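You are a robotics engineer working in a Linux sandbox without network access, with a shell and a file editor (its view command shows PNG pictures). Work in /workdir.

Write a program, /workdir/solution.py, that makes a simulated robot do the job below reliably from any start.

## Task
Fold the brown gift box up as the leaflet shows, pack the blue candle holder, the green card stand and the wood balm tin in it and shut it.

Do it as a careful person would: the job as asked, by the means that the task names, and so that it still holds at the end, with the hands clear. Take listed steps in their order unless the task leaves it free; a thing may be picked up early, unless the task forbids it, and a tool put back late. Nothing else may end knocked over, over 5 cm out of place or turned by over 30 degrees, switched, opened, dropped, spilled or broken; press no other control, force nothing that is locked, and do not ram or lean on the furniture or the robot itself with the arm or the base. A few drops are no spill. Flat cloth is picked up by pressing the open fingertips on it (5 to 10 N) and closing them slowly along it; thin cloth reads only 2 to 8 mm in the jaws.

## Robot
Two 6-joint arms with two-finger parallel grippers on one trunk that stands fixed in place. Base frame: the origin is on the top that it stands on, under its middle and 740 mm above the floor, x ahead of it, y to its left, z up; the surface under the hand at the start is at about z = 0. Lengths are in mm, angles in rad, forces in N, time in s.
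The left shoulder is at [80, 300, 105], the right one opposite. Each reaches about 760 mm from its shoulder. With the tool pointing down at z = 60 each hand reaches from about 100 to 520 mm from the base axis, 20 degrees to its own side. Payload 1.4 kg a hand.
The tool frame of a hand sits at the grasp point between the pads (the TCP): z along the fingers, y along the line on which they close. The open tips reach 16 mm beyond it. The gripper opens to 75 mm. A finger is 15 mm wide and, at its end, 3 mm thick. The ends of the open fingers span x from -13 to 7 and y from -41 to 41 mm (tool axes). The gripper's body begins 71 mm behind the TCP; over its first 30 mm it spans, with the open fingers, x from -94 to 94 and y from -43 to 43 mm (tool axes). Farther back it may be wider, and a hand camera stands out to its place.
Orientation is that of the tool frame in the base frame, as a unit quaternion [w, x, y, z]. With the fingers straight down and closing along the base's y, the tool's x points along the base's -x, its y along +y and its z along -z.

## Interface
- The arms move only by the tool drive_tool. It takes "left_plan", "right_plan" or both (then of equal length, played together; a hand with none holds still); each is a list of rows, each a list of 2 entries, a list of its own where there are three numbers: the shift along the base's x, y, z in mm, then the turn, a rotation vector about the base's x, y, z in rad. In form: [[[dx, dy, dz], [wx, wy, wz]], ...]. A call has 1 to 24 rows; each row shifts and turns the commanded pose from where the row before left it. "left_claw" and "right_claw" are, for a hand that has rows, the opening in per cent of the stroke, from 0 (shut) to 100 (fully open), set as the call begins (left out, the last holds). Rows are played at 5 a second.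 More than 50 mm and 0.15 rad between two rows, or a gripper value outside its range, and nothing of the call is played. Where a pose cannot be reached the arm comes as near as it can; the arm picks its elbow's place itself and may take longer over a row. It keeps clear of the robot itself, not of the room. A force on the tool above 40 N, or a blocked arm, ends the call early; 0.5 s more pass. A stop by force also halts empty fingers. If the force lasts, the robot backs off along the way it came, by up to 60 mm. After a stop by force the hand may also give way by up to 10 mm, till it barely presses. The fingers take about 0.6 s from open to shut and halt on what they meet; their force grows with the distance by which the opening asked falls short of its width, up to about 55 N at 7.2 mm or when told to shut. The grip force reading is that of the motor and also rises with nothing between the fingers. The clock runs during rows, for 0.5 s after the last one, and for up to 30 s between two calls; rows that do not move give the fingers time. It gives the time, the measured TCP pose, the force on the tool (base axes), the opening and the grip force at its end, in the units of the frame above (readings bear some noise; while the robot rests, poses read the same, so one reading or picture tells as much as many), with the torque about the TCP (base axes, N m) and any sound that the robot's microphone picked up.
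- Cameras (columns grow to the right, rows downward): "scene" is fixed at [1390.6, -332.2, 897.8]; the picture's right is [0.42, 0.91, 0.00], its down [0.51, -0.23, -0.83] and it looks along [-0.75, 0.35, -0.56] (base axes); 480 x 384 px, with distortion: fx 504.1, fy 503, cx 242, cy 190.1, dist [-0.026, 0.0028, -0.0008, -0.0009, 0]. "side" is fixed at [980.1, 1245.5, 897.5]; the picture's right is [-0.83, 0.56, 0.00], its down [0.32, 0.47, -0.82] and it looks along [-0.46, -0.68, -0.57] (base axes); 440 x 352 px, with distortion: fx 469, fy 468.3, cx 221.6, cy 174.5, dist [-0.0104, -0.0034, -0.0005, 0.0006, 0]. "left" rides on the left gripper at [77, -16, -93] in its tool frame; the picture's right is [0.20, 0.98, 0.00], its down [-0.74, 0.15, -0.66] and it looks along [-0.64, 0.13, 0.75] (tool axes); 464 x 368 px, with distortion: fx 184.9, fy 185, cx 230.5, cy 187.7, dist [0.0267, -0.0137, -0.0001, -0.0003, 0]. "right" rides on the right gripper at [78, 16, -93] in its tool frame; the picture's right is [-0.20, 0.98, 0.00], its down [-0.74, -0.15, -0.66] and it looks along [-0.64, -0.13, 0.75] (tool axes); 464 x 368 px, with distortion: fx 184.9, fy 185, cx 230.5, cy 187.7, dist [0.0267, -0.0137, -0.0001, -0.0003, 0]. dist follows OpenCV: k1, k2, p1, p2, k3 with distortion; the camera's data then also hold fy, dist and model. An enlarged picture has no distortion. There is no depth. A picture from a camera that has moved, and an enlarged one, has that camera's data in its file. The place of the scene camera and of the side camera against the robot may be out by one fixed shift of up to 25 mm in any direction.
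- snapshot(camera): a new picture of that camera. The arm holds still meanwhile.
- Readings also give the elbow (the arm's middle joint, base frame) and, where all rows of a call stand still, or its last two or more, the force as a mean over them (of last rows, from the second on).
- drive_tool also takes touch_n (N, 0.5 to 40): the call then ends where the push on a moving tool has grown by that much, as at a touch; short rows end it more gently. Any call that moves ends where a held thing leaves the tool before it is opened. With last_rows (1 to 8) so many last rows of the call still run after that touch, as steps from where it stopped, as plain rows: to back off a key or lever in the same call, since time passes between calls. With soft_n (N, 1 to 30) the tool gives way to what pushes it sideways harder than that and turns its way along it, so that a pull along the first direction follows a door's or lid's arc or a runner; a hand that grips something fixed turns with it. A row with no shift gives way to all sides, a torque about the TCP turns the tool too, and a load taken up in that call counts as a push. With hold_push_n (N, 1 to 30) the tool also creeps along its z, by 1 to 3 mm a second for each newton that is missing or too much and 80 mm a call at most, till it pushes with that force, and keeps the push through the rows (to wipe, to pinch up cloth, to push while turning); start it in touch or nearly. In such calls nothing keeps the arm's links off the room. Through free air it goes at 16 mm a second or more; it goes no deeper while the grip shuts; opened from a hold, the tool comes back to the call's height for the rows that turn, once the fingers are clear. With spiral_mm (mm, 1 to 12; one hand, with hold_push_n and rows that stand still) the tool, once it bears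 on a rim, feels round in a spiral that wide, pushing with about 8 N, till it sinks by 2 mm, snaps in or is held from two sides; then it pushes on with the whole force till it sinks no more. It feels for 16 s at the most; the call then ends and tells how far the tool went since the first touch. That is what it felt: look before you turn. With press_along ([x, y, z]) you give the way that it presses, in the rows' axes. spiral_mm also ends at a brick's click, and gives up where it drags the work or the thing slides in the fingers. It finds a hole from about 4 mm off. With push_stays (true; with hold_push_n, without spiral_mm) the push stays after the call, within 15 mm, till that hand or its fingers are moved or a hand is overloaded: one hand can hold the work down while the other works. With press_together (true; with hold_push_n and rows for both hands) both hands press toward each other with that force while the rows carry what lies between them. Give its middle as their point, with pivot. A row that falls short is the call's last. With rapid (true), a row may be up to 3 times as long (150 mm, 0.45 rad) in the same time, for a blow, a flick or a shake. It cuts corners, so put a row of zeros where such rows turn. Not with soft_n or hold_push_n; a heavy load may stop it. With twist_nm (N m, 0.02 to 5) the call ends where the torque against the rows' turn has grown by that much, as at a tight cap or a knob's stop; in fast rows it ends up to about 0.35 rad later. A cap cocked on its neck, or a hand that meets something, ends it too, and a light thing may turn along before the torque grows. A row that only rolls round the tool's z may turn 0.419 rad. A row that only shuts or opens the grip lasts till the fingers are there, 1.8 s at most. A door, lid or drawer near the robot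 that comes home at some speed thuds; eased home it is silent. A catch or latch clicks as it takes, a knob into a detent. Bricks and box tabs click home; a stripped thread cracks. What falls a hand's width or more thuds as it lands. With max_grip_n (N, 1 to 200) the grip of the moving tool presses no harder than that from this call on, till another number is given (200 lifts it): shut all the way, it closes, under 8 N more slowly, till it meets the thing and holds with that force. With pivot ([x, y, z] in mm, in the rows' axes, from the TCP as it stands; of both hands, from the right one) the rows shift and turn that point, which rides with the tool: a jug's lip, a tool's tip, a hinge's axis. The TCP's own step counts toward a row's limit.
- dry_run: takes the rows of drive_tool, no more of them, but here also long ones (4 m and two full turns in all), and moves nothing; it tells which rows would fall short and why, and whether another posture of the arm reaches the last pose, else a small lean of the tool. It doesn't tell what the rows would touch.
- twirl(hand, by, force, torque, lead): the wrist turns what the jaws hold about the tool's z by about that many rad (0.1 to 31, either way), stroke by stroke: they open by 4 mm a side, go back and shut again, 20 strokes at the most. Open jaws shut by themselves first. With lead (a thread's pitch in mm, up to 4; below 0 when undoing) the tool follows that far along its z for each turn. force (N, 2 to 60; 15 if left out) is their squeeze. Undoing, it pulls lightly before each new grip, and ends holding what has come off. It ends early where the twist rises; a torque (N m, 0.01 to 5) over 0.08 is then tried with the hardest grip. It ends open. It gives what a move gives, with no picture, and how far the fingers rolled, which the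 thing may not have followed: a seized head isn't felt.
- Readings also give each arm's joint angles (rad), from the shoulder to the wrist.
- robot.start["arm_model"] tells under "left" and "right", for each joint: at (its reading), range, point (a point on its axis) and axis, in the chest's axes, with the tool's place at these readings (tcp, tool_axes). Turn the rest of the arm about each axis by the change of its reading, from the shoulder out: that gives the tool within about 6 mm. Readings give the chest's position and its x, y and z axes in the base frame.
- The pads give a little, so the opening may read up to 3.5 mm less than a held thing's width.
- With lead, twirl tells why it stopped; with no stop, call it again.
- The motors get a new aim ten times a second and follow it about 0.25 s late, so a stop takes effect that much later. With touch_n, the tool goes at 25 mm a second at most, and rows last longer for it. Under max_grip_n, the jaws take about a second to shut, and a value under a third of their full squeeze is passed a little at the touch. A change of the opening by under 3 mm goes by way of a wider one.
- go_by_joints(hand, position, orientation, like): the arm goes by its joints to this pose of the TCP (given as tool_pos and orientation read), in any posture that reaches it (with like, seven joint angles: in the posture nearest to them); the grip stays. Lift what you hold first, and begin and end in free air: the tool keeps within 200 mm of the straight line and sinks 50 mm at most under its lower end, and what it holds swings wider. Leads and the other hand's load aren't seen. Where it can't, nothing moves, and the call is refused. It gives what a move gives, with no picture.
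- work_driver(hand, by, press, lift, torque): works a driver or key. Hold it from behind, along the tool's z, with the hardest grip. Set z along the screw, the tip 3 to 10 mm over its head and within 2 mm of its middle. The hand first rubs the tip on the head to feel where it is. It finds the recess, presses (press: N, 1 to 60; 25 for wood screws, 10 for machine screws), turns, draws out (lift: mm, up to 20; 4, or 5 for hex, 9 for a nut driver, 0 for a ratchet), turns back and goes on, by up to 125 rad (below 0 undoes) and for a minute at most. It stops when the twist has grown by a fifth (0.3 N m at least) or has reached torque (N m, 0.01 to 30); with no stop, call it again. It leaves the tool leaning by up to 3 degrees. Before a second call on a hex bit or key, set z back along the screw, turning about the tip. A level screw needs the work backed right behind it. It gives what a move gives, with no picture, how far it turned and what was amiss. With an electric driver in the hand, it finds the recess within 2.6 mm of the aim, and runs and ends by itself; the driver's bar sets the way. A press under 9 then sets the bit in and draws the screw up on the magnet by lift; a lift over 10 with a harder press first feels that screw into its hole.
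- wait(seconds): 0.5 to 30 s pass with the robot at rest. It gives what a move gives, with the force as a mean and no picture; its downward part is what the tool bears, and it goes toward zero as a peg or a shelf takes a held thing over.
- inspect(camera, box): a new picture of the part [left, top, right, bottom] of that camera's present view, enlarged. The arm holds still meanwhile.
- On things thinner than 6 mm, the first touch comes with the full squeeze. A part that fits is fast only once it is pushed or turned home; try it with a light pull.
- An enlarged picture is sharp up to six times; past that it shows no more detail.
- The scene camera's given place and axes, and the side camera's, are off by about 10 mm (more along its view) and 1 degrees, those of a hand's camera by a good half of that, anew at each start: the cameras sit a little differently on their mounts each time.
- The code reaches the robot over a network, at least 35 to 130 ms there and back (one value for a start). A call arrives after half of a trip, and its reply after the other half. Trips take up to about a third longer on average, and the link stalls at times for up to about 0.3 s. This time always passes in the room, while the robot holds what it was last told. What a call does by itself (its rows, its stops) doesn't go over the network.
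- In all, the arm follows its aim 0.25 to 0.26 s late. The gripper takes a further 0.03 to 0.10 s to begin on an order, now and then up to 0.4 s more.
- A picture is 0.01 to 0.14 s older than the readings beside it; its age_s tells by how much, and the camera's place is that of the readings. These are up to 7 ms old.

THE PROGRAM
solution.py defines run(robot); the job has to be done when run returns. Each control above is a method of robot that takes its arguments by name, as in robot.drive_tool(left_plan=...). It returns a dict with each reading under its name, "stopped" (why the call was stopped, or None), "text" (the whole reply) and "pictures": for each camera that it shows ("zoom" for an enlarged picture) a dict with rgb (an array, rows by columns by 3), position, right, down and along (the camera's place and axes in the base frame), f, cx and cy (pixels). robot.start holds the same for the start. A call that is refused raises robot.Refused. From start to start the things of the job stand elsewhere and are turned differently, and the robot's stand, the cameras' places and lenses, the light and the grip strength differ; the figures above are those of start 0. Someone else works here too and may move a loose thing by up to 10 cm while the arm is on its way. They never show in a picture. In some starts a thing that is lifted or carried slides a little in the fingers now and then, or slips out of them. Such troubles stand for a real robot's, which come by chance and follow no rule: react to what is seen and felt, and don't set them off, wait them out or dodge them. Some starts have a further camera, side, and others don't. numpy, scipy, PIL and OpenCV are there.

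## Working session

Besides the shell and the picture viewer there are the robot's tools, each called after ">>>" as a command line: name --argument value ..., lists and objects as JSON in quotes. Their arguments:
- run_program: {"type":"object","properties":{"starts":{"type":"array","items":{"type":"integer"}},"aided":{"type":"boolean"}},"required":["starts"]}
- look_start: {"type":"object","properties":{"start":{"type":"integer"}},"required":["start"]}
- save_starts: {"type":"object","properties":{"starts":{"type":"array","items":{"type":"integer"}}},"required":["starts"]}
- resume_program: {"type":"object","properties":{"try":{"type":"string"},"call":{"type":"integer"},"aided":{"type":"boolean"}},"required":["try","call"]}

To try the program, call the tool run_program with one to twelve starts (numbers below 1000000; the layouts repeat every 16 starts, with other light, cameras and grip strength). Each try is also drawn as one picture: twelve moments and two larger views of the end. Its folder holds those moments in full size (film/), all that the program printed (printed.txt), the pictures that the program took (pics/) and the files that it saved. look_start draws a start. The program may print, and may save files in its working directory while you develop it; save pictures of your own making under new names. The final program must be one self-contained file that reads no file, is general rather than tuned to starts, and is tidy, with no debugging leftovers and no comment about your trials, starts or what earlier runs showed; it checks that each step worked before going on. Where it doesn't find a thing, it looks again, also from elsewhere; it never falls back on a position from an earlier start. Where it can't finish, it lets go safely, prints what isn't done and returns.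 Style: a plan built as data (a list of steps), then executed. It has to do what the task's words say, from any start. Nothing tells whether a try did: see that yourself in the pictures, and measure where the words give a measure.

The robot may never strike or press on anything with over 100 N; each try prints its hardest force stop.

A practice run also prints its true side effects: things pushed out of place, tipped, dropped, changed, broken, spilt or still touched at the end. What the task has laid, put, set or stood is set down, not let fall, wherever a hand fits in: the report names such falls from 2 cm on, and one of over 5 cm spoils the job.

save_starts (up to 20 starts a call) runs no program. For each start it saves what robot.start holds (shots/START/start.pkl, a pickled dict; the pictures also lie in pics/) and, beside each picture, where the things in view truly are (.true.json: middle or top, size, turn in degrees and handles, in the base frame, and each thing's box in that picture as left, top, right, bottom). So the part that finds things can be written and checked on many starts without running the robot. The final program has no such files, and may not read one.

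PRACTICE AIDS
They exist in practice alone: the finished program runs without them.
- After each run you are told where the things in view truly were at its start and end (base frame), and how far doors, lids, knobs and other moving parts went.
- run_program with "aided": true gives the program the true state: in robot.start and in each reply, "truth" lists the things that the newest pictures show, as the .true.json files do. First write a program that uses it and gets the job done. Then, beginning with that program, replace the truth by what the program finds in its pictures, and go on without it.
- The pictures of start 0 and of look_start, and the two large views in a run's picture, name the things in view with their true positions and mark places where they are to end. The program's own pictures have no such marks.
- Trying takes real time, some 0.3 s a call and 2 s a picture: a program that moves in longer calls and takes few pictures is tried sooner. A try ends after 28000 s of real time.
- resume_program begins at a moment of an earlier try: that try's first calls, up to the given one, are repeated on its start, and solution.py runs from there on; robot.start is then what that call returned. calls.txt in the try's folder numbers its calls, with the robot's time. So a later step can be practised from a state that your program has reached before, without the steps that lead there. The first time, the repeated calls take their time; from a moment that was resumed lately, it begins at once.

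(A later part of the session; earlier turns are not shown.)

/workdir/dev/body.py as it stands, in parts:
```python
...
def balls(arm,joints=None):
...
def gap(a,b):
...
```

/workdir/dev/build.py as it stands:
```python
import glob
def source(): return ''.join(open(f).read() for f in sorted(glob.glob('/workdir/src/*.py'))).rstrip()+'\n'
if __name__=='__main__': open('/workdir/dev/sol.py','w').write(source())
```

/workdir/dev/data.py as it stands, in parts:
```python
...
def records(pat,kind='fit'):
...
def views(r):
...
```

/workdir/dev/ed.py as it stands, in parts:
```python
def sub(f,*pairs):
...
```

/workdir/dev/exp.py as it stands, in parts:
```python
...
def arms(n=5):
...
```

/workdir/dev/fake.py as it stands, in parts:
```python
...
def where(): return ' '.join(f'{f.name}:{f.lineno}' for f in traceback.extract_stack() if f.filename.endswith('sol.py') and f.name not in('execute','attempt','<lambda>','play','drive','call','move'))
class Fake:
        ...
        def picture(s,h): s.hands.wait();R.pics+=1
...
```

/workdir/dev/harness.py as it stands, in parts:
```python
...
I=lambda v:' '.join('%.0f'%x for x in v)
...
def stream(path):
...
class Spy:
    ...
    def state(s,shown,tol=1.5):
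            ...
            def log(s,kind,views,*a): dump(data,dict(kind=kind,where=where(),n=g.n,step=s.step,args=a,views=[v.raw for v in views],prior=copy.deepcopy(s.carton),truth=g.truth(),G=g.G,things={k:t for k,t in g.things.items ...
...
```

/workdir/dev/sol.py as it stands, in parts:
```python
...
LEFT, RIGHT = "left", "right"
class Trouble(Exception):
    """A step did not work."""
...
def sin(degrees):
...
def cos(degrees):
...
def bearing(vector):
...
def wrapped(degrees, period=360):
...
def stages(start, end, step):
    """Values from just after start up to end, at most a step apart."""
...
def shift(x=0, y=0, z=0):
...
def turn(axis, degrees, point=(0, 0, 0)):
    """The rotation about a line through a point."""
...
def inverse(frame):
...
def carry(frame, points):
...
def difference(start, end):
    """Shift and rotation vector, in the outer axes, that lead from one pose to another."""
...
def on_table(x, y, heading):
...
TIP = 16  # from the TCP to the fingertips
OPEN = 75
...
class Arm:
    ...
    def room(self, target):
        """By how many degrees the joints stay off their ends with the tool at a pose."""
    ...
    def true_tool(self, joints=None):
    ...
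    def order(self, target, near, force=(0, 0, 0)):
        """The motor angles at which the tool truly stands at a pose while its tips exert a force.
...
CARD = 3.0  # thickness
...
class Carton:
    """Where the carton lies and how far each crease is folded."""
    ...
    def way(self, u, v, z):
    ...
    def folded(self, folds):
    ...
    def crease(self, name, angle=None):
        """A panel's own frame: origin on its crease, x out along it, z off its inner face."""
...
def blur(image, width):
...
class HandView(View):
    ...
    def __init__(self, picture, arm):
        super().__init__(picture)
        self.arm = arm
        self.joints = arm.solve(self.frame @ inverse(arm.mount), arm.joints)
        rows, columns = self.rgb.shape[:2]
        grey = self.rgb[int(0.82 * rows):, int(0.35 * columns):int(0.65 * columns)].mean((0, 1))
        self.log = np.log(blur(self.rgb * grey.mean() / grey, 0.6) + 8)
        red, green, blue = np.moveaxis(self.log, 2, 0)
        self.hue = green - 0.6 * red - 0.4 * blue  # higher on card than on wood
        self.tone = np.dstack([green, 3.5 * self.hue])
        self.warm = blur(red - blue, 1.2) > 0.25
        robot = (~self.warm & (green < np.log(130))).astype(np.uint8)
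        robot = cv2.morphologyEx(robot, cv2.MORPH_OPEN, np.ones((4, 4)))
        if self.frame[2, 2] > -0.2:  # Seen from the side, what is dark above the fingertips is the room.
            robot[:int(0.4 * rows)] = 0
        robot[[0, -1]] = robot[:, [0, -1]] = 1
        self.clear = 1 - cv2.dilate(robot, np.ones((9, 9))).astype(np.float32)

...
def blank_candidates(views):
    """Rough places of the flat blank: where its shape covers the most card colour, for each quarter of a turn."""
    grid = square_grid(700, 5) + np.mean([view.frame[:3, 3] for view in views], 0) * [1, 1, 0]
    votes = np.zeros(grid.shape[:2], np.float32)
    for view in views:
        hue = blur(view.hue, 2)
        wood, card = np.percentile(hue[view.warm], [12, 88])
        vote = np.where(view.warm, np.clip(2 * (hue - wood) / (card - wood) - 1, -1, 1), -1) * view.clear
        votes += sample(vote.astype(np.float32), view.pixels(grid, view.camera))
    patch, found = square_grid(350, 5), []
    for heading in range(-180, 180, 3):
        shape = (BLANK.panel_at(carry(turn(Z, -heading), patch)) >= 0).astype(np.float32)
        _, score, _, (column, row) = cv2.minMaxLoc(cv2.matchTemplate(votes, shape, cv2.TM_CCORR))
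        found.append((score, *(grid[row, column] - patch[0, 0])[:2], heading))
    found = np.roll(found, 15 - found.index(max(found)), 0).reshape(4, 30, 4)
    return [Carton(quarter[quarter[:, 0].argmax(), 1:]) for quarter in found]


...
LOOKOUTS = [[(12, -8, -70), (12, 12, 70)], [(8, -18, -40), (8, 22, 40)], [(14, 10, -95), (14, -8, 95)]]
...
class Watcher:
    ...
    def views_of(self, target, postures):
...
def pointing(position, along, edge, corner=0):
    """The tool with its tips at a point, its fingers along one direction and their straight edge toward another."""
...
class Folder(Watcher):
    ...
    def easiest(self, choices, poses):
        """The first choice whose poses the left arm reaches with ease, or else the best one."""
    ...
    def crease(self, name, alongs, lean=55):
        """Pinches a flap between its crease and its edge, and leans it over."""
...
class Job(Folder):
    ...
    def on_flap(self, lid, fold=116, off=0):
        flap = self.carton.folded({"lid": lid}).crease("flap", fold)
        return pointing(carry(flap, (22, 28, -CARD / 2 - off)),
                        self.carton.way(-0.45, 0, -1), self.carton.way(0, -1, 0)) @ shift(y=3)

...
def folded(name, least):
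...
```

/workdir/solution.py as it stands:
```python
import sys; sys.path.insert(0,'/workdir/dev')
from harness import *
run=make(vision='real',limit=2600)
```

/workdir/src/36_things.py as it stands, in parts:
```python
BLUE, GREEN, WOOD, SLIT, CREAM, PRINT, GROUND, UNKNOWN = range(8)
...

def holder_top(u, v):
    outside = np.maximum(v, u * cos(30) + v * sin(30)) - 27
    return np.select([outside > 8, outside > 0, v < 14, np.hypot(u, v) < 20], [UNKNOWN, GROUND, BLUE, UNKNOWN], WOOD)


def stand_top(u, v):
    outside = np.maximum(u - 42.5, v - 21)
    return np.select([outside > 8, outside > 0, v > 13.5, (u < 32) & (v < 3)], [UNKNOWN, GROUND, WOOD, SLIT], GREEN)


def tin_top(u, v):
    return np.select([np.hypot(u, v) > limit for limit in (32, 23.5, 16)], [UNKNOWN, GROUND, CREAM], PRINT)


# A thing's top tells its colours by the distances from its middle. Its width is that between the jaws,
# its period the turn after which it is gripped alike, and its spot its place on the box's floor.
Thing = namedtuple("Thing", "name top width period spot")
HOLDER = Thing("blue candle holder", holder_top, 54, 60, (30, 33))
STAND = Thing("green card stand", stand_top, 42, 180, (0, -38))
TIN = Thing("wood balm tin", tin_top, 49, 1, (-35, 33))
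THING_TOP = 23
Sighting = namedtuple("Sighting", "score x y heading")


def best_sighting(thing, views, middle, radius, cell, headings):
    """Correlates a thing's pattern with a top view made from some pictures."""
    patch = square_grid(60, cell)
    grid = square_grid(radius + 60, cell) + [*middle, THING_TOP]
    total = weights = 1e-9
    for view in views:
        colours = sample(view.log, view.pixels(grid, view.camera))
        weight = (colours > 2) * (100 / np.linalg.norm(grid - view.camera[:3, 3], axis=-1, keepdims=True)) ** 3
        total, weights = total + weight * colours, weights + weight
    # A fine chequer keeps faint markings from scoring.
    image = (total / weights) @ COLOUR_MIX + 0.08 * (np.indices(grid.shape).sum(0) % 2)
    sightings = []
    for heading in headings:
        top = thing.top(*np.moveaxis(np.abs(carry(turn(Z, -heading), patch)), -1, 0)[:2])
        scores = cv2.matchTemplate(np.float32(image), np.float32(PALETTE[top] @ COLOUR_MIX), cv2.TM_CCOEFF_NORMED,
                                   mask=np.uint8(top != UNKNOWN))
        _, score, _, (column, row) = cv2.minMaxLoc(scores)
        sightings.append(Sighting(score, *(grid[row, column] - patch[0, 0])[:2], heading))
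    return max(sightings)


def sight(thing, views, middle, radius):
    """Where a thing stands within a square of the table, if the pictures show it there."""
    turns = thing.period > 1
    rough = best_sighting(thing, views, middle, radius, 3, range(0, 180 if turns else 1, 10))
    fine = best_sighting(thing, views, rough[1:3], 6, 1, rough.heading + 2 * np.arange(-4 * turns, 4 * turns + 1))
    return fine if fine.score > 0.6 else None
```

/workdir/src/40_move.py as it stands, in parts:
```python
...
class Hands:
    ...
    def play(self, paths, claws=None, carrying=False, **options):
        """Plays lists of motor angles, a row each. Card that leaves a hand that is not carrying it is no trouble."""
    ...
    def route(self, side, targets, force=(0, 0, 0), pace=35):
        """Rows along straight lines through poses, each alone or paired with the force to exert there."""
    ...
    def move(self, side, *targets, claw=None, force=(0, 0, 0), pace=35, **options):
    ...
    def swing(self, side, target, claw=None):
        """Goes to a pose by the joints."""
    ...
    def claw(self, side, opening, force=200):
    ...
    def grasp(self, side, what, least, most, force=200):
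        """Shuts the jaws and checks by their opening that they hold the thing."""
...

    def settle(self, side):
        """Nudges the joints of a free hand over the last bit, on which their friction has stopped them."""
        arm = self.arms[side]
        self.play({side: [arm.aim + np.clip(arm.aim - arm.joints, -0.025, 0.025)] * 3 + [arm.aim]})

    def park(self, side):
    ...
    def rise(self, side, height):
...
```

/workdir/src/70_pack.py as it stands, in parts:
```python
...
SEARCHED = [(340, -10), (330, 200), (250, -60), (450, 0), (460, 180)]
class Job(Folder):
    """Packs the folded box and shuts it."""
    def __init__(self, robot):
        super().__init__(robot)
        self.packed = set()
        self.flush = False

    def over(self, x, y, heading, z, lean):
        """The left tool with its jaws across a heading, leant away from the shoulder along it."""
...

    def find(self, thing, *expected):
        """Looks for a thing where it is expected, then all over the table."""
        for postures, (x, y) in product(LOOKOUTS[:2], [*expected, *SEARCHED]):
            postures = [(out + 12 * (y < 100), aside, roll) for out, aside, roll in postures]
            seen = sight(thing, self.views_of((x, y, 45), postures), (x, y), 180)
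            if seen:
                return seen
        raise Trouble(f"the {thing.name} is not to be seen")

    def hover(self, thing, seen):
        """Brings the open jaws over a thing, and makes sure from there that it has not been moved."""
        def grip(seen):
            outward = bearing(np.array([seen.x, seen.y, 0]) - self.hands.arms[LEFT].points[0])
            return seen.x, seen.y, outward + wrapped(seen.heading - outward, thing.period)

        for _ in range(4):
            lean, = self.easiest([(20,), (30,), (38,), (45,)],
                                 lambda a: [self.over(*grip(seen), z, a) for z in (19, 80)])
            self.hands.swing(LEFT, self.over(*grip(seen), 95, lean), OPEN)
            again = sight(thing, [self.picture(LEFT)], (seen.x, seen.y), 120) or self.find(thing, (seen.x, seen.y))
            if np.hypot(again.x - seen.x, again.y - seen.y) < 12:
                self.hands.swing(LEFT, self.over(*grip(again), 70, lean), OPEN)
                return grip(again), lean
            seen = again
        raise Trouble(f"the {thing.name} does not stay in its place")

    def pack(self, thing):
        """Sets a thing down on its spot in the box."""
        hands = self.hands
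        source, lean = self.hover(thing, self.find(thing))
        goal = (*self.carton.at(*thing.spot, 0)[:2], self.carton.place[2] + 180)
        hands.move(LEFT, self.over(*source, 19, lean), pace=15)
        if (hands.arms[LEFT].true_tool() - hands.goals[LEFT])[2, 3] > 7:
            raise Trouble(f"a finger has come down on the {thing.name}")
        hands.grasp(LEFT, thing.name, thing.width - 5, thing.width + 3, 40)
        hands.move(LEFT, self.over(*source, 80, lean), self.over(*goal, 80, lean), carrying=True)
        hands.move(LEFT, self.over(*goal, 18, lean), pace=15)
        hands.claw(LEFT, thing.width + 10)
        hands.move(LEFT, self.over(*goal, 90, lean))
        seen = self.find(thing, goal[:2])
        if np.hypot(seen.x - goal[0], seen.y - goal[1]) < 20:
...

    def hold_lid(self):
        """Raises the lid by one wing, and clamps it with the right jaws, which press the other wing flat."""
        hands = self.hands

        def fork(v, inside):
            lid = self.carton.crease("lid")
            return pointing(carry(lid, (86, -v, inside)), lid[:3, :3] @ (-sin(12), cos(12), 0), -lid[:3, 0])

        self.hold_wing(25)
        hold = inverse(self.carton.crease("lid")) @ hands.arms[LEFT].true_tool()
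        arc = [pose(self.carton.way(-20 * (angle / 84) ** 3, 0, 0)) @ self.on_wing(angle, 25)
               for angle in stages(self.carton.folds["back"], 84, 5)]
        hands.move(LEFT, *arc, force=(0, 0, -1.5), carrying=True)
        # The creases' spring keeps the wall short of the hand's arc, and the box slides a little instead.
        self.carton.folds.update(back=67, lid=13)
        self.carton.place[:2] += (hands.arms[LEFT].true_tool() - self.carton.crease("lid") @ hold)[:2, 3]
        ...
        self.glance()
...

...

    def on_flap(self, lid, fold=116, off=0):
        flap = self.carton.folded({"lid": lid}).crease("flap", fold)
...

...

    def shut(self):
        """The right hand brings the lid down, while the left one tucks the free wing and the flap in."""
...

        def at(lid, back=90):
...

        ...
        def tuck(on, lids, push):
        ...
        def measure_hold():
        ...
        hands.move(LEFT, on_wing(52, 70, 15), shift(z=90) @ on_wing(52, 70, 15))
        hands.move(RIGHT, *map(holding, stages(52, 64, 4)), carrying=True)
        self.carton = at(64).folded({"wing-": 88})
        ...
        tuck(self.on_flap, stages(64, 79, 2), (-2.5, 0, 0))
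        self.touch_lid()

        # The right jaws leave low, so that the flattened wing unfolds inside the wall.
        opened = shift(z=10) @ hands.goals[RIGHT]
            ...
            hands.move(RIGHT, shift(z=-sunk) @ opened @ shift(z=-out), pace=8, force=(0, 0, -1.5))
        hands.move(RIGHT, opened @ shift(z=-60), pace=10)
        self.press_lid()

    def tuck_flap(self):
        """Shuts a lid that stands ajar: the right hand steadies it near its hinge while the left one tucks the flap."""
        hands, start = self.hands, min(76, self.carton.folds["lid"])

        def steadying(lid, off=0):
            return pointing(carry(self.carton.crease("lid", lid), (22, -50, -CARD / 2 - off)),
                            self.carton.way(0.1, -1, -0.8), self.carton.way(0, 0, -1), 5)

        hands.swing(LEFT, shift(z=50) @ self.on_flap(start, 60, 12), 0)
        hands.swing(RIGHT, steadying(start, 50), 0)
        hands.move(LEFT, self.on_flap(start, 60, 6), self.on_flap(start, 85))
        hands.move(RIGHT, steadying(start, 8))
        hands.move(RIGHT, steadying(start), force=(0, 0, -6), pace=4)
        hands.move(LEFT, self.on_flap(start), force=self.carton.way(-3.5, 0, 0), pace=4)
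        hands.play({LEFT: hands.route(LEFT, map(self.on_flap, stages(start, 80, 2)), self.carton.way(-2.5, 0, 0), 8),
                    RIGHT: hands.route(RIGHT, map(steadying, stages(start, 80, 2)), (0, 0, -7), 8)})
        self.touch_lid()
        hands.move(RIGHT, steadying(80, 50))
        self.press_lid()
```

```bash
cd /workdir; ./t 068_start130 783 830 | grep -vE "views_of|park" | cut -c1-140;  ./t 068_start135 826 868 | grep -vE "views_of|park" | cut -c1-140; grep -h press_lid runs/068_start1{29,32,33,34,36}/trace.txt | sed -E 's/^([0-9]+) [0-9]+ shut:1431 press_lid//' | grep -E "^:137[25678]" | cut -c1-90
```

```text
783 1255 let_go:1063 :793 R -1 0 1 F -0 -0 -3 o32 | 300 226 175 
784 1256 let_go:1063 :794 R -1 -1 0 F -1 0 -3 o54 | 300 226 175 
785 1257 let_go:1063 :795 R 0 0 -3 F -1 -2 -2 o54 | 300 226 175 
786 1258 let_go:1063 :797 R 1 -0 0 F -0 -1 -2 o54 | 300 226 175 
787 1262 let_go:1065 :782 L 7 2 -1 F 3 1 -2 o75 | 300 226 175 
788 1262 let_go:1065 :783 L 0 -0 1 F -1 -0 1 o75 R 1 -0 1 F -1 -0 -2 o54 | 300 226 175 
789 1267 let_go:1067 :1059 R -1 -1 -1 F -1 -0 0 o75 | 300 226 175 back=80 be-=89
790 1268 let_go:1067 :1059 L 0 -0 0 F 0 0 0 o75 R -1 -1 -1 F -1 -1 -1 o75 | 300 226 175 
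805 1295 tuck_flap:1441 L 1 -0 0 F 0 2 2 o0 | 300 226 175 
806 1298 tuck_flap:1442 R 4 3 -0 F 3 3 -1 o0 | 300 226 175 
807 1300 tuck_flap:1443 L 0 -2 -0 F 1 0 2 o0 | 301 226 175 flap=81
808 1301 tuck_flap:1444 R 3 1 -2 F -3 -2 0 o0 | 301 226 175 
809 1303 tuck_flap:1445 R -10 2 -8 F -1 3 4 o0 | 301 226 175 
810 1305 tuck_flap:1446 L -2 -3 2 F 3 0 2 o0 | 302 226 174 flap=112
811 1308 tuck_flap:1447 L -6 2 4 F 0 -0 1 o0 R -17 0 -4 F -4 -1 8 o0 | 301 227 174 flap=91
812 1310 tuck_flap:1449 :1364 L 5 -4 -2 F 2 -1 0 o0 | 301 227 174 back=84 flap=102
813 1311 tuck_flap:1449 :1365 L 7 -4 -3 F 1 -0 2 o0 | 301 227 174 flap=104 lid=64
814 1312 tuck_flap:1450 R -2 1 1 F 3 3 -1 o0 | 302 226 174 flap=101
815 1314 tuck_flap:1451 :1372 L 6 -2 -3 F -0 -1 1 o0 | 303 226 174 flap=98 lid=66
816 1315 tuck_flap:1451 :1372 L 6 -1 -3 F 0 -1 1 o0 | 305 226 174 
817 1316 tuck_flap:1451 :1372 L 11 1 -6 F 0 -1 3 o0 | 305 226 174 flap=94
818 1319 tuck_flap:1451 :1378 L -2 2 -1 F 1 0 -2 o0 | 312 226 175 back=66 flap=67 lid=54
819 1320 tuck_flap:1451 :1379 L -2 1 -2 F 2 -1 -1 o0 | 312 226 175 w-=66
820 1323 tuck_flap:1451 :1380 R 0 -1 3 F 2 0 -2 o75 | 304 219 169 lid=46
821 1324 tuck_flap:1451 :1380 L -2 1 -2 F -0 -0 -0 o0 R 1 -0 0 F -0 -0 1 o75 | 304 219 169 
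829 1337 shut:1404 :1323 L 2 1 -2 F 3 0 -2 o39 | 304 219 169 back=34 lid=33
830 1339 shut:1404 :1323 L -3 0 1 F 4 1 -0 o39 | 301 216 165 back=19 w-=61
826 1280 shut:1422 :1397 L -1 -2 2 F -0 -1 0 o0 R 2 -1 1 F -2 2 3 o6 | 309 223 175 flap=104 lid=78
827 1281 shut:1423 :1364 L -2 0 -1 F 1 -1 -0 o0 | 308 224 175 flap=97
828 1282 shut:1423 :1365 L 1 -2 -1 F 0 1 3 o0 | 308 224 175 lid=79
829 1284 shut:1427 R -0 0 -3 F -2 -3 -1 o32 | 308 224 175 w+=161
830 1285 shut:1429 R 2 -1 -1 F 1 -4 0 o32 | 309 213 171 w+=156
831 1286 shut:1429 R 4 -3 2 F -0 -4 1 o32 | 310 201 168 
832 1288 shut:1430 R 0 -0 -1 F -1 -2 -1 o32 | 311 196 167 w+=104
833 1289 shut:1431 :1372 L 1 1 -1 F -2 1 2 o0 | 310 196 167 flap=95 lid=83
834 1290 shut:1431 :1372 L 3 0 -1 F -2 1 2 o0 | 310 196 167 lid=86
835 1291 shut:1431 :1372 L 6 1 -2 F 1 2 11 o0 | 310 196 167 flap=93
836 1294 shut:1431 :1378 L -1 1 -1 F 0 -0 -1 o0 | 310 196 167 lid=82
837 1295 shut:1431 :1379 L 0 -0 -1 F 0 -0 -1 o0 | 310 196 167 
838 1295 shut:1431 :1380 R 0 0 0 F -0 -0 -2 o32 | 310 196 167 
839 1300 shut:1431 :1380 R -1 -3 -1 F 0 -0 -2 o75 | 310 196 167 
840 1301 shut:1431 :1380 L 0 -0 -1 F -0 -1 0 o0 R -1 -1 -0 F -1 -0 1 o75 | 310 196 167 
848 1316 tuck_flap:1441 L 1 -0 1 F 0 -0 1 o0 | 310 196 167 
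849 1319 tuck_flap:1442 R -0 2 2 F 3 4 -0 o0 | 310 196 167 back=86
850 1320 tuck_flap:1443 L 1 -1 -1 F 0 0 2 o0 | 311 196 167 
851 1321 tuck_flap:1444 R 3 1 2 F -1 -2 2 o0 | 311 196 167 
852 1323 tuck_flap:1445 R -4 -1 -2 F -1 2 6 o0 | 311 196 167 
853 1325 tuck_flap:1446 L 3 -2 -1 F 4 -2 -0 o0 | 312 196 167 flap=113
854 1327 tuck_flap:1447 L 2 -4 4 F 8 2 12 o0 R -5 -3 -1 F 0 1 8 o0 | 316 196 166 flap=109 lid=89
855 1328 tuck_flap:1449 :1364 L -0 0 -2 F 2 0 -1 o0 | 309 196 167 flap=90
856 1330 tuck_flap:1449 :1365 L 2 0 -0 F -2 -0 1 o0 | 309 196 167 
857 1331 tuck_flap:1450 R 0 1 -2 F -1 0 -0 o0 | 309 196 167 
858 1332 tuck_flap:1451 :1372 L 4 2 -3 F 1 -1 0 o0 | 309 196 167 
859 1334 tuck_flap:1451 :1372 L 4 1 -2 F -0 1 3 o0 | 309 196 167 
860 1335 tuck_flap:1451 :1372 L 7 1 -5 F -1 2 2 o0 | 309 196 167 back=89 flap=88 lid=92
861 1337 tuck_flap:1451 :1378 L -1 1 -1 F 2 -0 -1 o0 | 309 196 167 
862 1338 tuck_flap:1451 :1379 L -2 1 1 F 1 -1 -1 o0 | 309 196 167 
863 1341 tuck_flap:1451 :1380 R -2 -0 -0 F -0 -1 0 o75 | 309 196 167 
864 1342 tuck_flap:1451 :1380 L -3 2 1 F 0 0 -0 o0 R -2 -1 -0 F -2 0 2 o75 | 309 196 167 
:1372 L -0 2 -1 F -2 2 1 o0 | 307 213 -179 lid=83
:1372 L 1 2 -1 F -1 0 2 o0 | 307 214 -179 flap=93 lid=86
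:1372 L 5 2 -4 F -1 0 2 o0 | 307 214 -178 flap=90 lid=91
:1378 L 1 1 -1 F 0 0 -1 o0 | 307 214 -178 
:1372 L -1 2 -0 F -2 2 2 o0 | 311 214 -177 lid=84
:1372 L -0 1 -1 F -2 -1 2 o0 | 311 214 -177 flap=92 lid=87
:1372 L 3 1 -3 F -1 1 2 o0 | 311 214 -177 flap=90 lid=90
:1378 L 0 1 -1 F -0 0 -2 o0 | 311 214 -177 
:1372 L -2 1 0 F -2 -0 2 o0 | 304 221 -178 lid=83
:1372 L -1 1 0 F -1 -2 1 o0 | 304 221 -178 lid=86
:1372 L 2 1 -3 F -0 1 3 o0 | 304 221 -178 flap=90 lid=90
:1378 L 0 2 -1 F 0 -0 -1 o0 | 304 221 -178 
:1372 L -2 2 -0 F -1 0 1 o0 | 313 214 -179 flap=93 lid=84
:1372 L -2 1 -0 F -1 -1 2 o0 | 313 214 -179 lid=88
:1372 L 2 1 -3 F -1 0 2 o0 | 313 214 -179 flap=89 lid=91
:1378 L -0 1 -1 F -0 -0 -2 o0 | 313 214 -179 
:1372 L -1 2 0 F 0 2 2 o0 | 311 209 -175 lid=83
:1372 L -0 1 -1 F -0 0 2 o0 | 311 209 -175 flap=93 lid=87
:1372 L 3 1 -3 F -1 0 3 o0 | 311 209 -175 flap=90 lid=90
:1378 L 1 2 -1 F -1 -0 -2 o0 | 311 209 -175 
```

```bash
cd /workdir; cat dev/fake.py dev/body.py dev/ed.py; cat > /tmp/a.py <<'E'
import sys; sys.path.insert(0,'/workdir/dev')
from data import *
for d in sorted(glob.glob('/workdir/runs/06[6-8]_start*')):
    S=[s for s in stream(d+'/state.pkl') if s['index']==22]
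    if not S: continue
    T=S[-1]['things'];b=T['brown gift box'];F=inverse(on_table(*b['centre'][:2],b['yaw']-90))
    print(d[-3:],*[I(carry(F,T[k]['centre'])[:2])+' %d |'%wrapped(T[k]['yaw']-b['yaw']+90,p) for k,p in(('blue candle holder',60),('green card stand',180),('wood balm tin',1))])
E
python3 /tmp/a.py
```

```text
"""offline check of the whole plan: python3 dev/fake.py START [first last]  (arms follow at once, folds go as expected)"""
import sys,os,pickle,traceback,json,glob; sys.path[:0]=['/workdir/dev']
from body import *
import sol; sol.STIFFNESS=sol.STIFFNESS*1e6
def truth(n): return {t['name']:t for f in sorted(glob.glob(f'/workdir/shots/{n}/pics/*.true.json')) for t in (lambda j:j if isinstance(j,list) else j['things'])(json.load(open(f)))}
def where(): return ' '.join(f'{f.name}:{f.lineno}' for f in traceback.extract_stack() if f.filename.endswith('sol.py') and f.name not in('execute','attempt','<lambda>','play','drive','call','move'))
class Fake:
    class Refused(Exception): pass
    def __init__(s,n):
        s.start=pickle.load(open(f'/workdir/shots/{n}/start.pkl','rb'));s.r={**s.start,'text':'','stopped':None};s.A={h:Arm(s.start,h) for h in(LEFT,RIGHT)};s.calls=0;s.pics=0
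    def wait(s,**k): s.r['t']+=.6;s.calls+=1;return s.r
    go_by_joints=wait
    def drive_tool(s,**k):
        G=[];Lf=[];hit={};w=where();low=99
        for h,a in s.A.items():
            if h+'_claw' in k: a.opening=s.r[h+'_opening']=k[h+'_claw']*.75
        for i in range(len(k.get('left_plan') or k['right_plan'])):
            for h,a in s.A.items():
                if h+'_plan' in k:
                    row=np.array(k[h+'_plan'][i]);assert (np.linalg.norm(row,axis=1)<=[50,.15]).all()
                    a.joints=a.solve(advance(a.forward(a.joints),row.ravel()),a.joints)
            b=[balls(a) for a in s.A.values()];G.append(gap(*b));Lf.append(leaflet(b[0]))
            m=b[0] if 'left_plan' in k else b[1];q=m[(m[:,4]>2)&(m[:,4]<8)];low=min(low,(q[:,2]-q[:,3]).min())
            if s.job.carton is not None:
                m=m[(m[:,4]>2)&(m[:,4]<8+('swing' in w))]
                for j,F in enumerate(s.job.carton.panels()):
                    p=carry(inverse(F),m[:,:3]);o=np.array(PANELS[NAMES[j]][3]);d=np.linalg.norm(p-np.clip(p,[*o.min(0),0],[*o.max(0),3]),axis=1)-m[:,3]
                    k2=NAMES[j]+'/'+PART[int(m[d.argmin(),4])]
                    if d.min()<6: hit[k2]=min(hit.get(k2,9),round(d.min()))
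        if min(G)[0]<32: print(s.step,w,'gap %.0f %s %s'%min(G))
        if min(Lf)[0]<35: print(s.step,w,'leaflet %.0f %s'%min(Lf))
        if low<15: print(s.step,w,'low %.0f'%low)
        if hit: print(s.step,w,'near',hit)
        for h,a in s.A.items():
            T=a.forward(a.joints);s.r[h+'_tool_pos']=T[:3,3];s.r[h+'_orientation']=np.roll(Rotation.from_matrix(T[:3,:3]).as_quat(),1);s.r[h+'_joint angles']=np.insert(a.joints,2,0)
            if h+'_plan' in k:
                r=a.room(s.job.hands.goals[h])
                if r<3 and 'survey' not in w: print(s.step,w,h,'room %.0f'%r,'z %.0f'%T[2,3],np.degrees(a.joints[3:]).round())
        s.r['t']+=.2*len(k.get('left_plan') or k['right_plan'])
        return s.wait()
def main(n,last=99,quiet=0):
    R=Fake(n);T=truth(n);b=T['brown gift box']
    class J(Job):
        def picture(s,h): s.hands.wait();R.pics+=1
        def learn(s,v): return Carton([*b['centre'][:2],b['yaw']-90])
        def fit(s,v,n=0): return M(s.carton)
        fit_lid=fit
    M=lambda c:type('M',(),dict(carton=c,share=1))
    sol.locate=lambda v,c:M(c);sol.sight=lambda t,*a:Sighting(1,*T[t.name]['centre'][:2],T[t.name].get('yaw',0))
    j=R.job=J(R);j.hands.grasp=lambda h,*a:j.hands.claw(h,0)
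    for i,st in enumerate(PLAN[:last]):
        R.step=i;t=R.r['t']
        if 'square' in st.what: j.carton.folds[st.watched[0]]=65
        if 'lid shut' in st.what: j.carton.folds.update(back=84,lid=65)
        sol.attempt(j,st)
        if 'crease' in st.what: j.carton.folds[st.watched[0]]=70
        if not quiet: print(f'[{i} {st.what} {R.r["t"]-t:.0f}s]',end=' ' )
    print('\n',n,round(R.r['t']),'s',R.calls,'calls',R.pics,'pictures')
if __name__=='__main__':
    for n in eval('['+sys.argv[1]+']'): main(n,*map(int,sys.argv[2:]))
from sol import *
def balls(arm,joints=None):
    T,P,A=arm.chain(arm.joints if joints is None else joints);t=lambda *p:carry(T,p);s=-1 if arm.side==LEFT else 1;o=[]
    def seg(n,a,b,r): o.extend((*(a+(b-a)*k),r,n) for k in np.linspace(0,1,int(np.linalg.norm(b-a)/12)+2))
    up=cross(unit(P[3]-P[2]),A[2])
    seg(0,P[0],P[1],42);seg(1,P[1],P[2],36);seg(2,P[2]+50*up,P[3],34);seg(3,P[3],t(0,0,-167),34);seg(4,t(0,0,-167),P[4],33);seg(5,t(0,0,-167),t(0,0,-95),31)
    for y in(-25,25): seg(6,t(-76,y,-88),t(40,y,-88),18)
    seg(7,t(20,0,-115),t(100,20*s,-118),9);seg(7,t(99,20*s,-118),t(100,20*s,-118),20)
    for y in(-1,1):
        for x in(0,-40,-80): seg(8,t(-2,y*arm.opening/2,11),t(x,y*arm.opening/2,-60),6)
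    return np.array(o)
PART='base upper fore wrist motor column body stalk finger'.split()
def gap(a,b):
    d=np.linalg.norm(a[:,None,:3]-b[:,:3],axis=2)-a[:,None,3]-b[:,3];i,j=np.unravel_index(d.argmin(),d.shape);return d.min(),PART[int(a[i,4])],PART[int(b[j,4])]
def leaflet(a):
    n=np.array([cos(28)*cos(7),-cos(28)*sin(7),sin(28)]);q=a[:,:3]-(228,410,0)
    d=np.linalg.norm(np.maximum(0,np.c_[q@n,-(q@(sin(7),cos(7),0)),q[:,2]-270]),axis=1)-a[:,3];return d.min(),PART[int(a[d.argmin(),4])]
def sub(f,*pairs):
    f='/workdir/'+(f if '/' in f else 'src/'+f);s=open(f).read()
    for a,b in zip(pairs[::2],pairs[1::2]):
        if isinstance(a,tuple): i=s.index(a[0]);j=s.index(a[1],i) if a[1] else len(s);s=s[:i]+b+s[j:]
        else: assert a in s,a; s=s.replace(a,b)
    open(f,'w').write(s)
100 32 32 -1 | -1 -38 0 | -37 32 0 |
106 28 33 -1 | 1 -37 0 | -36 32 0 |
107 30 33 0 | -0 -38 -1 | -34 32 0 |
111 31 31 -1 | -1 -39 0 | -37 31 0 |
112 31 31 -1 | 6 -39 -2 | -30 32 0 |
113 32 32 -1 | -0 -38 0 | -36 31 0 |
114 31 30 -1 | -4 -39 0 | -36 31 0 |
118 32 32 0 | 3 -39 0 | -34 32 0 |
120 31 31 0 | 1 -38 0 | -35 32 0 |
121 31 31 0 | 0 -39 0 | -27 33 0 |
124 28 32 -1 | -2 -39 0 | -35 33 0 |
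125 30 32 -3 | 2 -39 0 | -33 33 0 |
126 31 31 -4 | -0 -38 -1 | -31 34 0 |
129 33 31 -1 | -1 -37 -1 | -36 34 0 |
130 31 30 -1 | -0 -39 -1 | -37 31 0 |
132 30 32 -3 | -6 -38 0 | -36 33 0 |
133 29 33 -8 | 0 -36 -1 | -32 35 0 |
134 29 29 -1 | 1 -39 -1 | -33 30 0 |
135 19 31 0 | 0 -39 -1 | -37 31 0 |
136 31 32 0 | 1 -38 0 | -34 33 0 |
```

```bash
cd /workdir; cp dev/sol.py sol_068.py; cat > /tmp/e.py <<'E'
import sys; sys.path.insert(0,'/workdir/dev')
from ed import sub
sub('32_match.py','''        self.warm = blur(red - blue, 1.2) > 0.25
        robot = (~self.warm & (green < np.log(130))).astype(np.uint8)
''','''        self.warmth = blur(red - blue, 1.2)
        robot = ((self.warmth < 0.25) & (green < np.log(130))).astype(np.uint8)
''','''        hue = blur(view.hue, 2)
        wood, card = np.percentile(hue[view.warm], [12, 88])
        vote = np.where(view.warm, np''','''        hue, warm = blur(view.hue, 2), view.warmth > np.percentile(view.warmth[view.clear > 0], 70) - 0.22
        wood, card = np.percentile(hue[warm & (view.clear > 0)], [12, 88])
        vote = np.where(warm, np''')
E
python3 /tmp/e.py; python3 dev/build.py; cat > /tmp/a.py <<'E'
import sys; sys.path.insert(0,'/workdir/dev')
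from data import *
seen=set()
for r in records('06[3-8]_start*','learn'):
    if r['run'][4:] in seen: continue
    seen.add(r['run'][4:])
    V=views(r);t=r['truth'];print(r['run'][4:],I(blank_candidates(V)[0].place-t.place),end=' | ')
E
python3 /tmp/a.py; echo; python3 dev/fake.py 4 99 1 | grep -E "^2[34]" | cut -c1-160; sed -i 's/(22, 28, -CARD/(22, -10, -CARD/' dev/sol.py; echo; python3 dev/fake.py 4 99 1 | grep -E "^2[34]" | grep -E "shut:14[12]|tuck_flap"| cut -c1-160
```

```text
12 1 9 -2 | 3 4 10 -0 | 5 3 9 1 | 8 -0 -4 0 | 13 10 5 -2 | 6 7 -0 3 | 9 2 -8 1 | 100 2 0 0 | 101 -2 7 -2 | 103 -0 -15 2 | 106 7 11 -1 | 107 2 10 1 | 111 -3 4 -1 | 112 -2 9 2 | 113 11 9 1 | 114 -5 -15 -2 | 118 6 -0 3 | 120 -1 -5 0 | 121 1 -7 1 | 124 -0 9 -2 | 125 5 9 -2 | 126 0 2 1 | 128 -2 10 2 | 129 3 8 -2 | 130 -5 -15 -2 | 132 2 0 0 | 133 2 7 1 | 134 5 -5 3 | 135 -1 -14 2 | 136 -1 -5 0 | 139 6 9 1 | 
23 shut:1404 hold_lid:1323 hold_wing:1229 swing:762 left room -88 z 115 [ 81.  74. -12.]
23 shut:1404 hold_lid:1323 hold_wing:1230 left room -21 z 71 [ 82.  74. -10.]
23 shut:1404 hold_lid:1323 hold_wing:1231 claw:765 left room -21 z 71 [ 82.  74. -10.]
23 shut:1413 tuck:1397 near {'flap/body': -14, 'wing-/column': 3, 'wing-/body': -2}
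23 shut:1414 near {'flap/body': 2, 'wing-/body': 6}
23 shut:1415 low 13
23 shut:1427 low 9
23 shut:1429 low 12
23 shut:1429 low 9
23 shut:1430 low 11
24 tuck_flap:1442 swing:762 right room -106 z 120 [ 57.  47. -47.]

23 shut:1413 tuck:1397 near {'flap/body': -14, 'wing-/column': 3, 'wing-/body': -2}
23 shut:1414 near {'flap/body': 2, 'wing-/body': 6}
23 shut:1415 low 13
23 shut:1421 tuck:1397 gap 29 finger body
23 shut:1422 tuck:1397 gap 29 finger body
23 shut:1427 low 9
23 shut:1429 low 12
23 shut:1429 low 9
24 tuck_flap:1442 swing:762 right room -106 z 120 [ 57.  47. -47.]
```

```bash
cd /workdir; cat > /tmp/e.py <<'E'
import sys; sys.path.insert(0,'/workdir/dev')
from ed import sub
sub('36_things.py',('def holder_top','def best_sighting'),'''def holder_top(u, v):
    return (np.maximum(v, u * cos(30) + v * sin(30)) - 27,
            np.select([v < 14, np.hypot(u, v) < 20], [BLUE, UNKNOWN], WOOD))


def stand_top(u, v):
    return np.maximum(u - 42.5, v - 21), np.select([v > 13.5, (u < 32) & (v < 3)], [WOOD, SLIT], GREEN)


def tin_top(u, v):
    return np.hypot(u, v) - 23.5, np.where(np.hypot(u, v) > 16, CREAM, PRINT)


# A thing's top tells its shape and colours by the distances from its middle. Its width is that between the jaws,
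# its period the turn after which it is gripped alike, and its spot its place on the box's floor.
Thing = namedtuple("Thing", "name top width period spot")
ROUND = 15
HOLDER = Thing("blue candle holder", holder_top, 54, 60, (27, 33))
STAND = Thing("green card stand", stand_top, 42, 180, (0, -38))
TIN = Thing("wood balm tin", tin_top, 49, ROUND, (-39, 33))
THINGS = (HOLDER, STAND, TIN)
THING_TOP = 23
Sighting = namedtuple("Sighting", "score x y heading")


def top_at(thing, place, points):
    """How far points lie outside a thing that stands at a place, and its colours at those inside."""
    return thing.top(*np.moveaxis(np.abs(carry(inverse(on_table(*place)), points)), -1, 0)[:2])


''','''        top = thing.top(*np.moveaxis(np.abs(carry(turn(Z, -heading), patch)), -1, 0)[:2])
''','''        outside, colours = top_at(thing, (0, 0, heading), patch)
        top = np.select([outside > 8, outside > 0], [UNKNOWN, GROUND], colours)
''','thing.period > 1','thing.period > ROUND')
sub('40_move.py','''    def settle(self''','''    def lag(self, side):
        """How far something holds the fingertips above their goal."""
        return (carry(self.arms[side].true_tool(), TIP * Z) - carry(self.goals[side], TIP * Z))[2]

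    def settle(self''')
sub('70_pack.py','''        self.flush = False
''','''        self.barred = []  # grips on which a finger has met something
        self.flush = False
''',('    def find(self','    def hold_lid'),'''    def find(self, thing, *expected):
        """Looks for a thing where it is expected, then all over the table."""
        for postures, (x, y) in product(LOOKOUTS[:2], [*expected, *SEARCHED]):
            postures = [(out + 12 * (y < 100), aside, roll) for out, aside, roll in postures]
            seen = sight(thing, self.views_of((x, y, 45), postures), (x, y), 180)
            if seen:
                return seen
        raise Trouble(f"the {thing.name} is not to be seen")

    def grips(self, thing, seen):
        """The places and headings at which the jaws can take a thing, the handiest first."""
        outward = bearing(np.array([seen.x, seen.y, 0]) - self.hands.arms[LEFT].points[0])
        turns = wrapped(seen.heading - outward + np.arange(0, 180, thing.period), 180)
        return [(seen.x, seen.y, outward + angle) for angle in sorted(turns, key=abs)]

    def lean_at(self, grip):
        return self.easiest([(20,), (30,), (38,), (45,)], lambda a: [self.over(*grip, z, a) for z in (19, 80)])[0]

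    def hover(self, thing, seen):
        """Brings the jaws over a thing and makes sure that it has not been moved; gives its neighbours too."""
        for _ in range(4):
            grip = self.grips(thing, seen)[0]
            self.hands.swing(LEFT, self.over(*grip, 95, self.lean_at(grip)), OPEN)
            views = [self.picture(LEFT)]
            around = {other: sight(other, views, grip[:2], 120) for other in THINGS}
            seen = around.pop(thing) or self.find(thing, grip[:2])
            if np.hypot(seen.x - grip[0], seen.y - grip[1]) < 12:
                return seen, {other: place[1:] for other, place in around.items() if place}
        raise Trouble(f"the {thing.name} does not stay in its place")

    def pack(self, thing, in_turn=True):
        """Sets a thing down on its spot in the box. A neighbour that leaves the fingers no room goes in first."""
        hands, opening = self.hands, thing.width + 20
        seen, neighbours = self.hover(thing, self.find(thing))

        def in_the_way(grip):
            fingers = list(product((-18, -4, 10), np.outer((-1, 1), (opening / 2, opening / 2 + 6)).flat, [0]))
            return [other for other, place in neighbours.items()
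                    if top_at(other, place, carry(on_table(*grip), fingers))[0].min() < 3]

        def drawbacks(grip):
            return len(in_the_way(grip)) + sum((np.abs(np.subtract(grip, old)) < 25).all() for old in self.barred)

        source = min(self.grips(thing, seen), key=drawbacks)
        first = set(in_the_way(source)) - self.packed
        if first and in_turn:
            self.pack(first.pop(), False)
        else:
            self.transfer(thing, source, opening)

    def transfer(self, thing, source, opening):
        hands, lean = self.hands, self.lean_at(source)
        goal = (*self.carton.at(*thing.spot, 0)[:2], self.carton.place[2] + 180)
        hands.swing(LEFT, self.over(*source, 70, lean), opening)
        hands.move(LEFT, self.over(*source, 19, lean), pace=15)
        if hands.lag(LEFT) > 7:
            self.barred.append(source)
            raise Trouble(f"a finger has come down on something by the {thing.name}")
        hands.grasp(LEFT, thing.name, thing.width - 5, thing.width + 3, 40)
        hands.move(LEFT, self.over(*source, 80, lean), self.over(*goal, 80, lean), carrying=True)
        hands.move(LEFT, self.over(*goal, 18, lean), pace=15)
        hands.claw(LEFT, thing.width + 10)
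        hands.move(LEFT, self.over(*goal, 90, lean))
        seen = self.find(thing, goal[:2])
        if np.hypot(seen.x - goal[0], seen.y - goal[1]) < 20:
            self.packed.add(thing)

''',('    def on_flap','    def shut'),'''    def on_flap(self, lid, fold=114, off=0):
        flap = self.carton.folded({"back": 90, "lid": lid}).crease("flap", fold)
        return pointing(carry(flap, (np.interp(lid, (72, 79), (29, 22)), 0, -CARD / 2 - off)),
                        self.carton.way(-0.45, 0, -1), self.carton.way(0, -1, 0)) @ shift(y=3)

    def on_lid(self, lid, off=0):
        return pointing(carry(self.carton.folded({"back": 90}).crease("lid", lid), (120, 25, -CARD / 2 - off)),
                        self.carton.way(-0.2, 0, -1), self.carton.way(0, -1, 0))

    def touch_lid(self):
        """Takes the left fingertips from the tucked flap onto the lid."""
        clear = self.on_flap(79, 92, 7)
        self.hands.move(LEFT, clear, shift(z=40) @ clear, self.on_lid(79, 20))
        self.hands.move(LEFT, self.on_lid(79), force=(0, 0, -1), pace=6)
        self.carton.folds.update({"back": 90, "lid": 79, "flap": 90, "wing+": 104})

    def press_lid(self):
        """Presses the lid down for as long as it gives way."""
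        hands = self.hands
        for lid in (83, 87, 90):
            if hands.lag(LEFT) < 4:
                hands.move(LEFT, self.on_lid(lid), force=(0, 0, -3 if lid < 90 else -7), pace=5)
        self.flush = hands.lag(LEFT) < 4
        if self.flush:
            self.carton.folds["lid"] = 90
        hands.move(LEFT, shift(z=30) @ hands.goals[LEFT], pace=5)
        hands.rise(LEFT, 140)
        hands.park(RIGHT)

''',('        hands.move(RIGHT, *map(holding, stages(52, 64, 4))','        self.touch_lid()\n\n'),'''        for lid in (52, 76, 76):
            hands.move(RIGHT, *map(holding, stages(lid, 64, 4)), carrying=True)
            self.carton = at(64).folded({"wing-": 88})
            hold = measure_hold()
            hands.swing(LEFT, shift(z=50) @ self.on_flap(64, 45, 15))
            hands.move(LEFT, self.on_flap(64, 45, 8), self.on_flap(64, 75))
            tuck(self.on_flap, [64], (-2, 0, 0))
            tuck(self.on_flap, stages(64, 79, 2), (-2, 0, 0))
            if hands.lag(RIGHT) < 5:
                break
            hands.move(LEFT, self.on_flap(79, 75, 25), shift(z=70) @ self.on_flap(79, 75, 60))
''','''        hands.move(RIGHT, opened @ shift(z=-60), pace=10)''','''        hands.move(RIGHT, opened @ shift(z=-70), pace=10)''',
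('    def tuck_flap',''),'''    def tuck_flap(self):
        """Shuts a lid that stands ajar: the right hand presses it down while the left one tucks the flap."""
        hands, slant = self.hands, min(76, self.carton.folds["back"] + self.carton.folds["lid"] - 90)
        start = max(slant, 64)

        def pressing(lid, off=0):
            frame = self.carton.folded({"back": 90}).crease("lid", lid)
            return (pointing(carry(frame, (48, -55, -CARD / 2 - off)), frame[:3, :3] @ (0.15, 1, 0.5), frame[:3, 2], 5),
                    frame[:3, 2] * (0 if off else 4))

        hands.swing(RIGHT, pressing(slant, 45)[0], 0)
        hands.move(RIGHT, pressing(slant, 10))
        hands.move(RIGHT, *map(pressing, stages(slant, start, 3)), pace=5)
        hands.swing(LEFT, shift(z=50) @ self.on_flap(start, 55, 15), 0)
        hands.move(LEFT, self.on_flap(start, 55, 8), self.on_flap(start, 85))
        hands.move(LEFT, self.on_flap(start), force=self.carton.way(-2.5, 0, 0), pace=4)
        hands.play({LEFT: hands.route(LEFT, map(self.on_flap, stages(start, 80, 2)), self.carton.way(-2.5, 0, 0), 8),
                    RIGHT: hands.route(RIGHT, map(pressing, stages(start, 80, 2) + 3), pace=8)})
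        self.touch_lid()
        hands.move(RIGHT, pressing(80, 45))
        self.press_lid()
''')
E
python3 /tmp/e.py; python3 dev/build.py; python3 dev/fake.py 4 99 1 | grep -E "^2[0-4]|^ " | cut -c1-160
cat > /tmp/a.py <<'E'
import sys; sys.path.insert(0,'/workdir/dev')
from fake import *
R=Fake(4);j=Job(R);a=j.hands.arms[LEFT]
for x,y in((170,0),(200,-80),(307,-61),(380,-10),(400,-90),(500,-30),(520,-90)):
    o=bearing(np.array([x,y,0])-a.points[0]);s=''
    for d in(-90,-75,-60,-45,-30,0,30,45,60,75,90):
        g=(x,y,o+d);l=j.lean_at(g);T=j.over(*g,19,l)
        try: q=a.order(T,a.home);e=np.degrees(np.linalg.norm(difference(T,a.true_tool(q))[3:]));a.order(j.over(*g,80,l),a.home)
        except Trouble: e=99
        s+=f' {d}:{l}/{e:.0f}'
    print(x,y,s)
E
python3 /tmp/a.py
```

```text
23 shut:1439 hold_lid:1359 hold_wing:1240 swing:769 left room -88 z 115 [ 81.  74. -12.]
23 shut:1439 hold_lid:1359 hold_wing:1241 left room -21 z 71 [ 82.  74. -10.]
23 shut:1439 hold_lid:1359 hold_wing:1242 claw:772 left room -21 z 71 [ 82.  74. -10.]
23 shut:1448 tuck:1432 near {'flap/body': -14, 'wing-/column': 3, 'wing-/body': -2}
23 shut:1449 near {'flap/body': 2, 'wing-/body': 6}
23 shut:1451 low 13
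23 shut:1465 low 9
23 shut:1467 low 12
23 shut:1467 low 9
23 shut:1468 low 11
23 shut:1468 right room 2 z 73 [-86.  51. -81.]
24 tuck_flap:1481 swing:769 right room -230 z 125 [ 56.  20. -29.]
 4 979 s 606 calls 133 pictures
170 0  -90:20/0 -75:20/0 -60:20/0 -45:20/0 -30:20/0 0:20/0 30:20/0 45:20/0 60:20/0 75:20/0 90:20/0
200 -80  -90:20/0 -75:20/0 -60:20/0 -45:20/0 -30:20/0 0:20/0 30:20/0 45:20/0 60:20/0 75:20/0 90:20/0
307 -61  -90:20/0 -75:20/0 -60:20/0 -45:20/0 -30:20/0 0:20/0 30:20/0 45:20/0 60:20/0 75:20/0 90:20/0
380 -10  -90:20/0 -75:30/0 -60:20/0 -45:20/0 -30:20/0 0:20/0 30:20/0 45:20/0 60:20/0 75:30/0 90:20/0
400 -90  -90:20/7 -75:45/0 -60:38/0 -45:30/0 -30:20/0 0:20/0 30:20/0 45:30/0 60:38/0 75:45/0 90:38/6
500 -30  -90:30/99 -75:45/99 -60:45/0 -45:38/0 -30:30/0 0:30/0 30:30/0 45:38/0 60:45/0 75:45/6 90:20/99
520 -90  -90:45/99 -75:45/99 -60:45/99 -45:45/0 -30:45/0 0:38/0 30:45/0 45:45/0 60:45/99 75:45/99 90:20/99
```

```bash
cd /workdir; cat > /tmp/a.py <<'E'
import sys; sys.path.insert(0,'/workdir/dev')
from fake import *
R=Fake(4);j=Job(R);a=j.hands.arms[RIGHT];L=j.hands.arms[LEFT]
for place in((322,218,-172),(300,226,175),(290,235,-176)):
  j.carton=Carton(place).folded({'back':90})
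  for d in((.15,1,.5),(.15,1,.8),(0,1,.8),(.3,1,.8),(0.1,1,1.1)):
    s=''
    for lid,off in((45,40),(50,0),(64,0),(83,0),(80,40)):
        F=j.carton.crease('lid',lid);T=pointing(carry(F,(48,-55,-1.5-off)),j.carton.way(d[0],-1,-d[2]),-Z,5)
        try: q=a.order(T,a.home)
        except Trouble: s+=' X';continue
        g=gap(balls(L,L.order(j.on_flap(np.clip(lid,64,80)),L.home)),balls(a,q))
        s+=f' | {a.room(T):.0f} e{np.degrees(q[2]):.0f} g{g[0]:.0f}'
    print(place[2],d,s)
E
python3 /tmp/a.py
```

```text
-172 (0.15, 1, 0.5)  | 33 e54 g67 | 35 e74 g45 | 35 e78 g41 | 35 e82 g39 | 35 e73 g40
-172 (0.15, 1, 0.8)  | -57 e29 g66 | 42 e56 g38 | 45 e61 g32 | 45 e66 g33 | 39 e53 g39
-172 (0, 1, 0.8)  | 38 e43 g63 | 50 e67 g35 | 51 e71 g29 | 51 e75 g30 | 50 e65 g36
-172 (0.3, 1, 0.8)  X | 26 e39 g42 | 32 e47 g37 | 37 e54 g37 | 23 e35 g42
-172 (0.1, 1, 1.1)  X | 28 e40 g33 | 33 e48 g26 | 38 e54 g29 | 24 e35 g37
175 (0.15, 1, 0.5)  | 46 e86 g67 | 48 e98 g45 | 49 e100 g41 | 49 e103 g39 | 49 e96 g39
175 (0.15, 1, 0.8)  | 53 e68 g66 | 56 e82 g38 | 56 e85 g32 | 57 e88 g33 | 56 e80 g39
175 (0, 1, 0.8)  | 60 e74 g63 | 63 e87 g35 | 64 e90 g29 | 64 e93 g30 | 64 e85 g36
175 (0.3, 1, 0.8)  | 44 e60 g69 | 49 e76 g42 | 50 e79 g37 | 50 e83 g37 | 49 e74 g41
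175 (0.1, 1, 1.1)  | 37 e51 g63 | 49 e69 g33 | 52 e72 g26 | 56 e76 g29 | 46 e66 g37
-176 (0.15, 1, 0.5)  | 39 e72 g67 | 41 e86 g45 | 42 e90 g41 | 42 e93 g39 | 41 e85 g39
-176 (0.15, 1, 0.8)  | 40 e49 g66 | 50 e70 g38 | 50 e74 g32 | 51 e78 g33 | 50 e67 g39
-176 (0, 1, 0.8)  | 50 e60 g63 | 57 e77 g35 | 57 e80 g29 | 57 e84 g30 | 57 e75 g36
-176 (0.3, 1, 0.8)  | 25 e32 g69 | 44 e60 g42 | 44 e65 g37 | 44 e70 g37 | 41 e58 g41
-176 (0.1, 1, 1.1)  | 10 e35 g63 | 40 e56 g33 | 44 e61 g26 | 48 e65 g29 | 36 e52 g37
```

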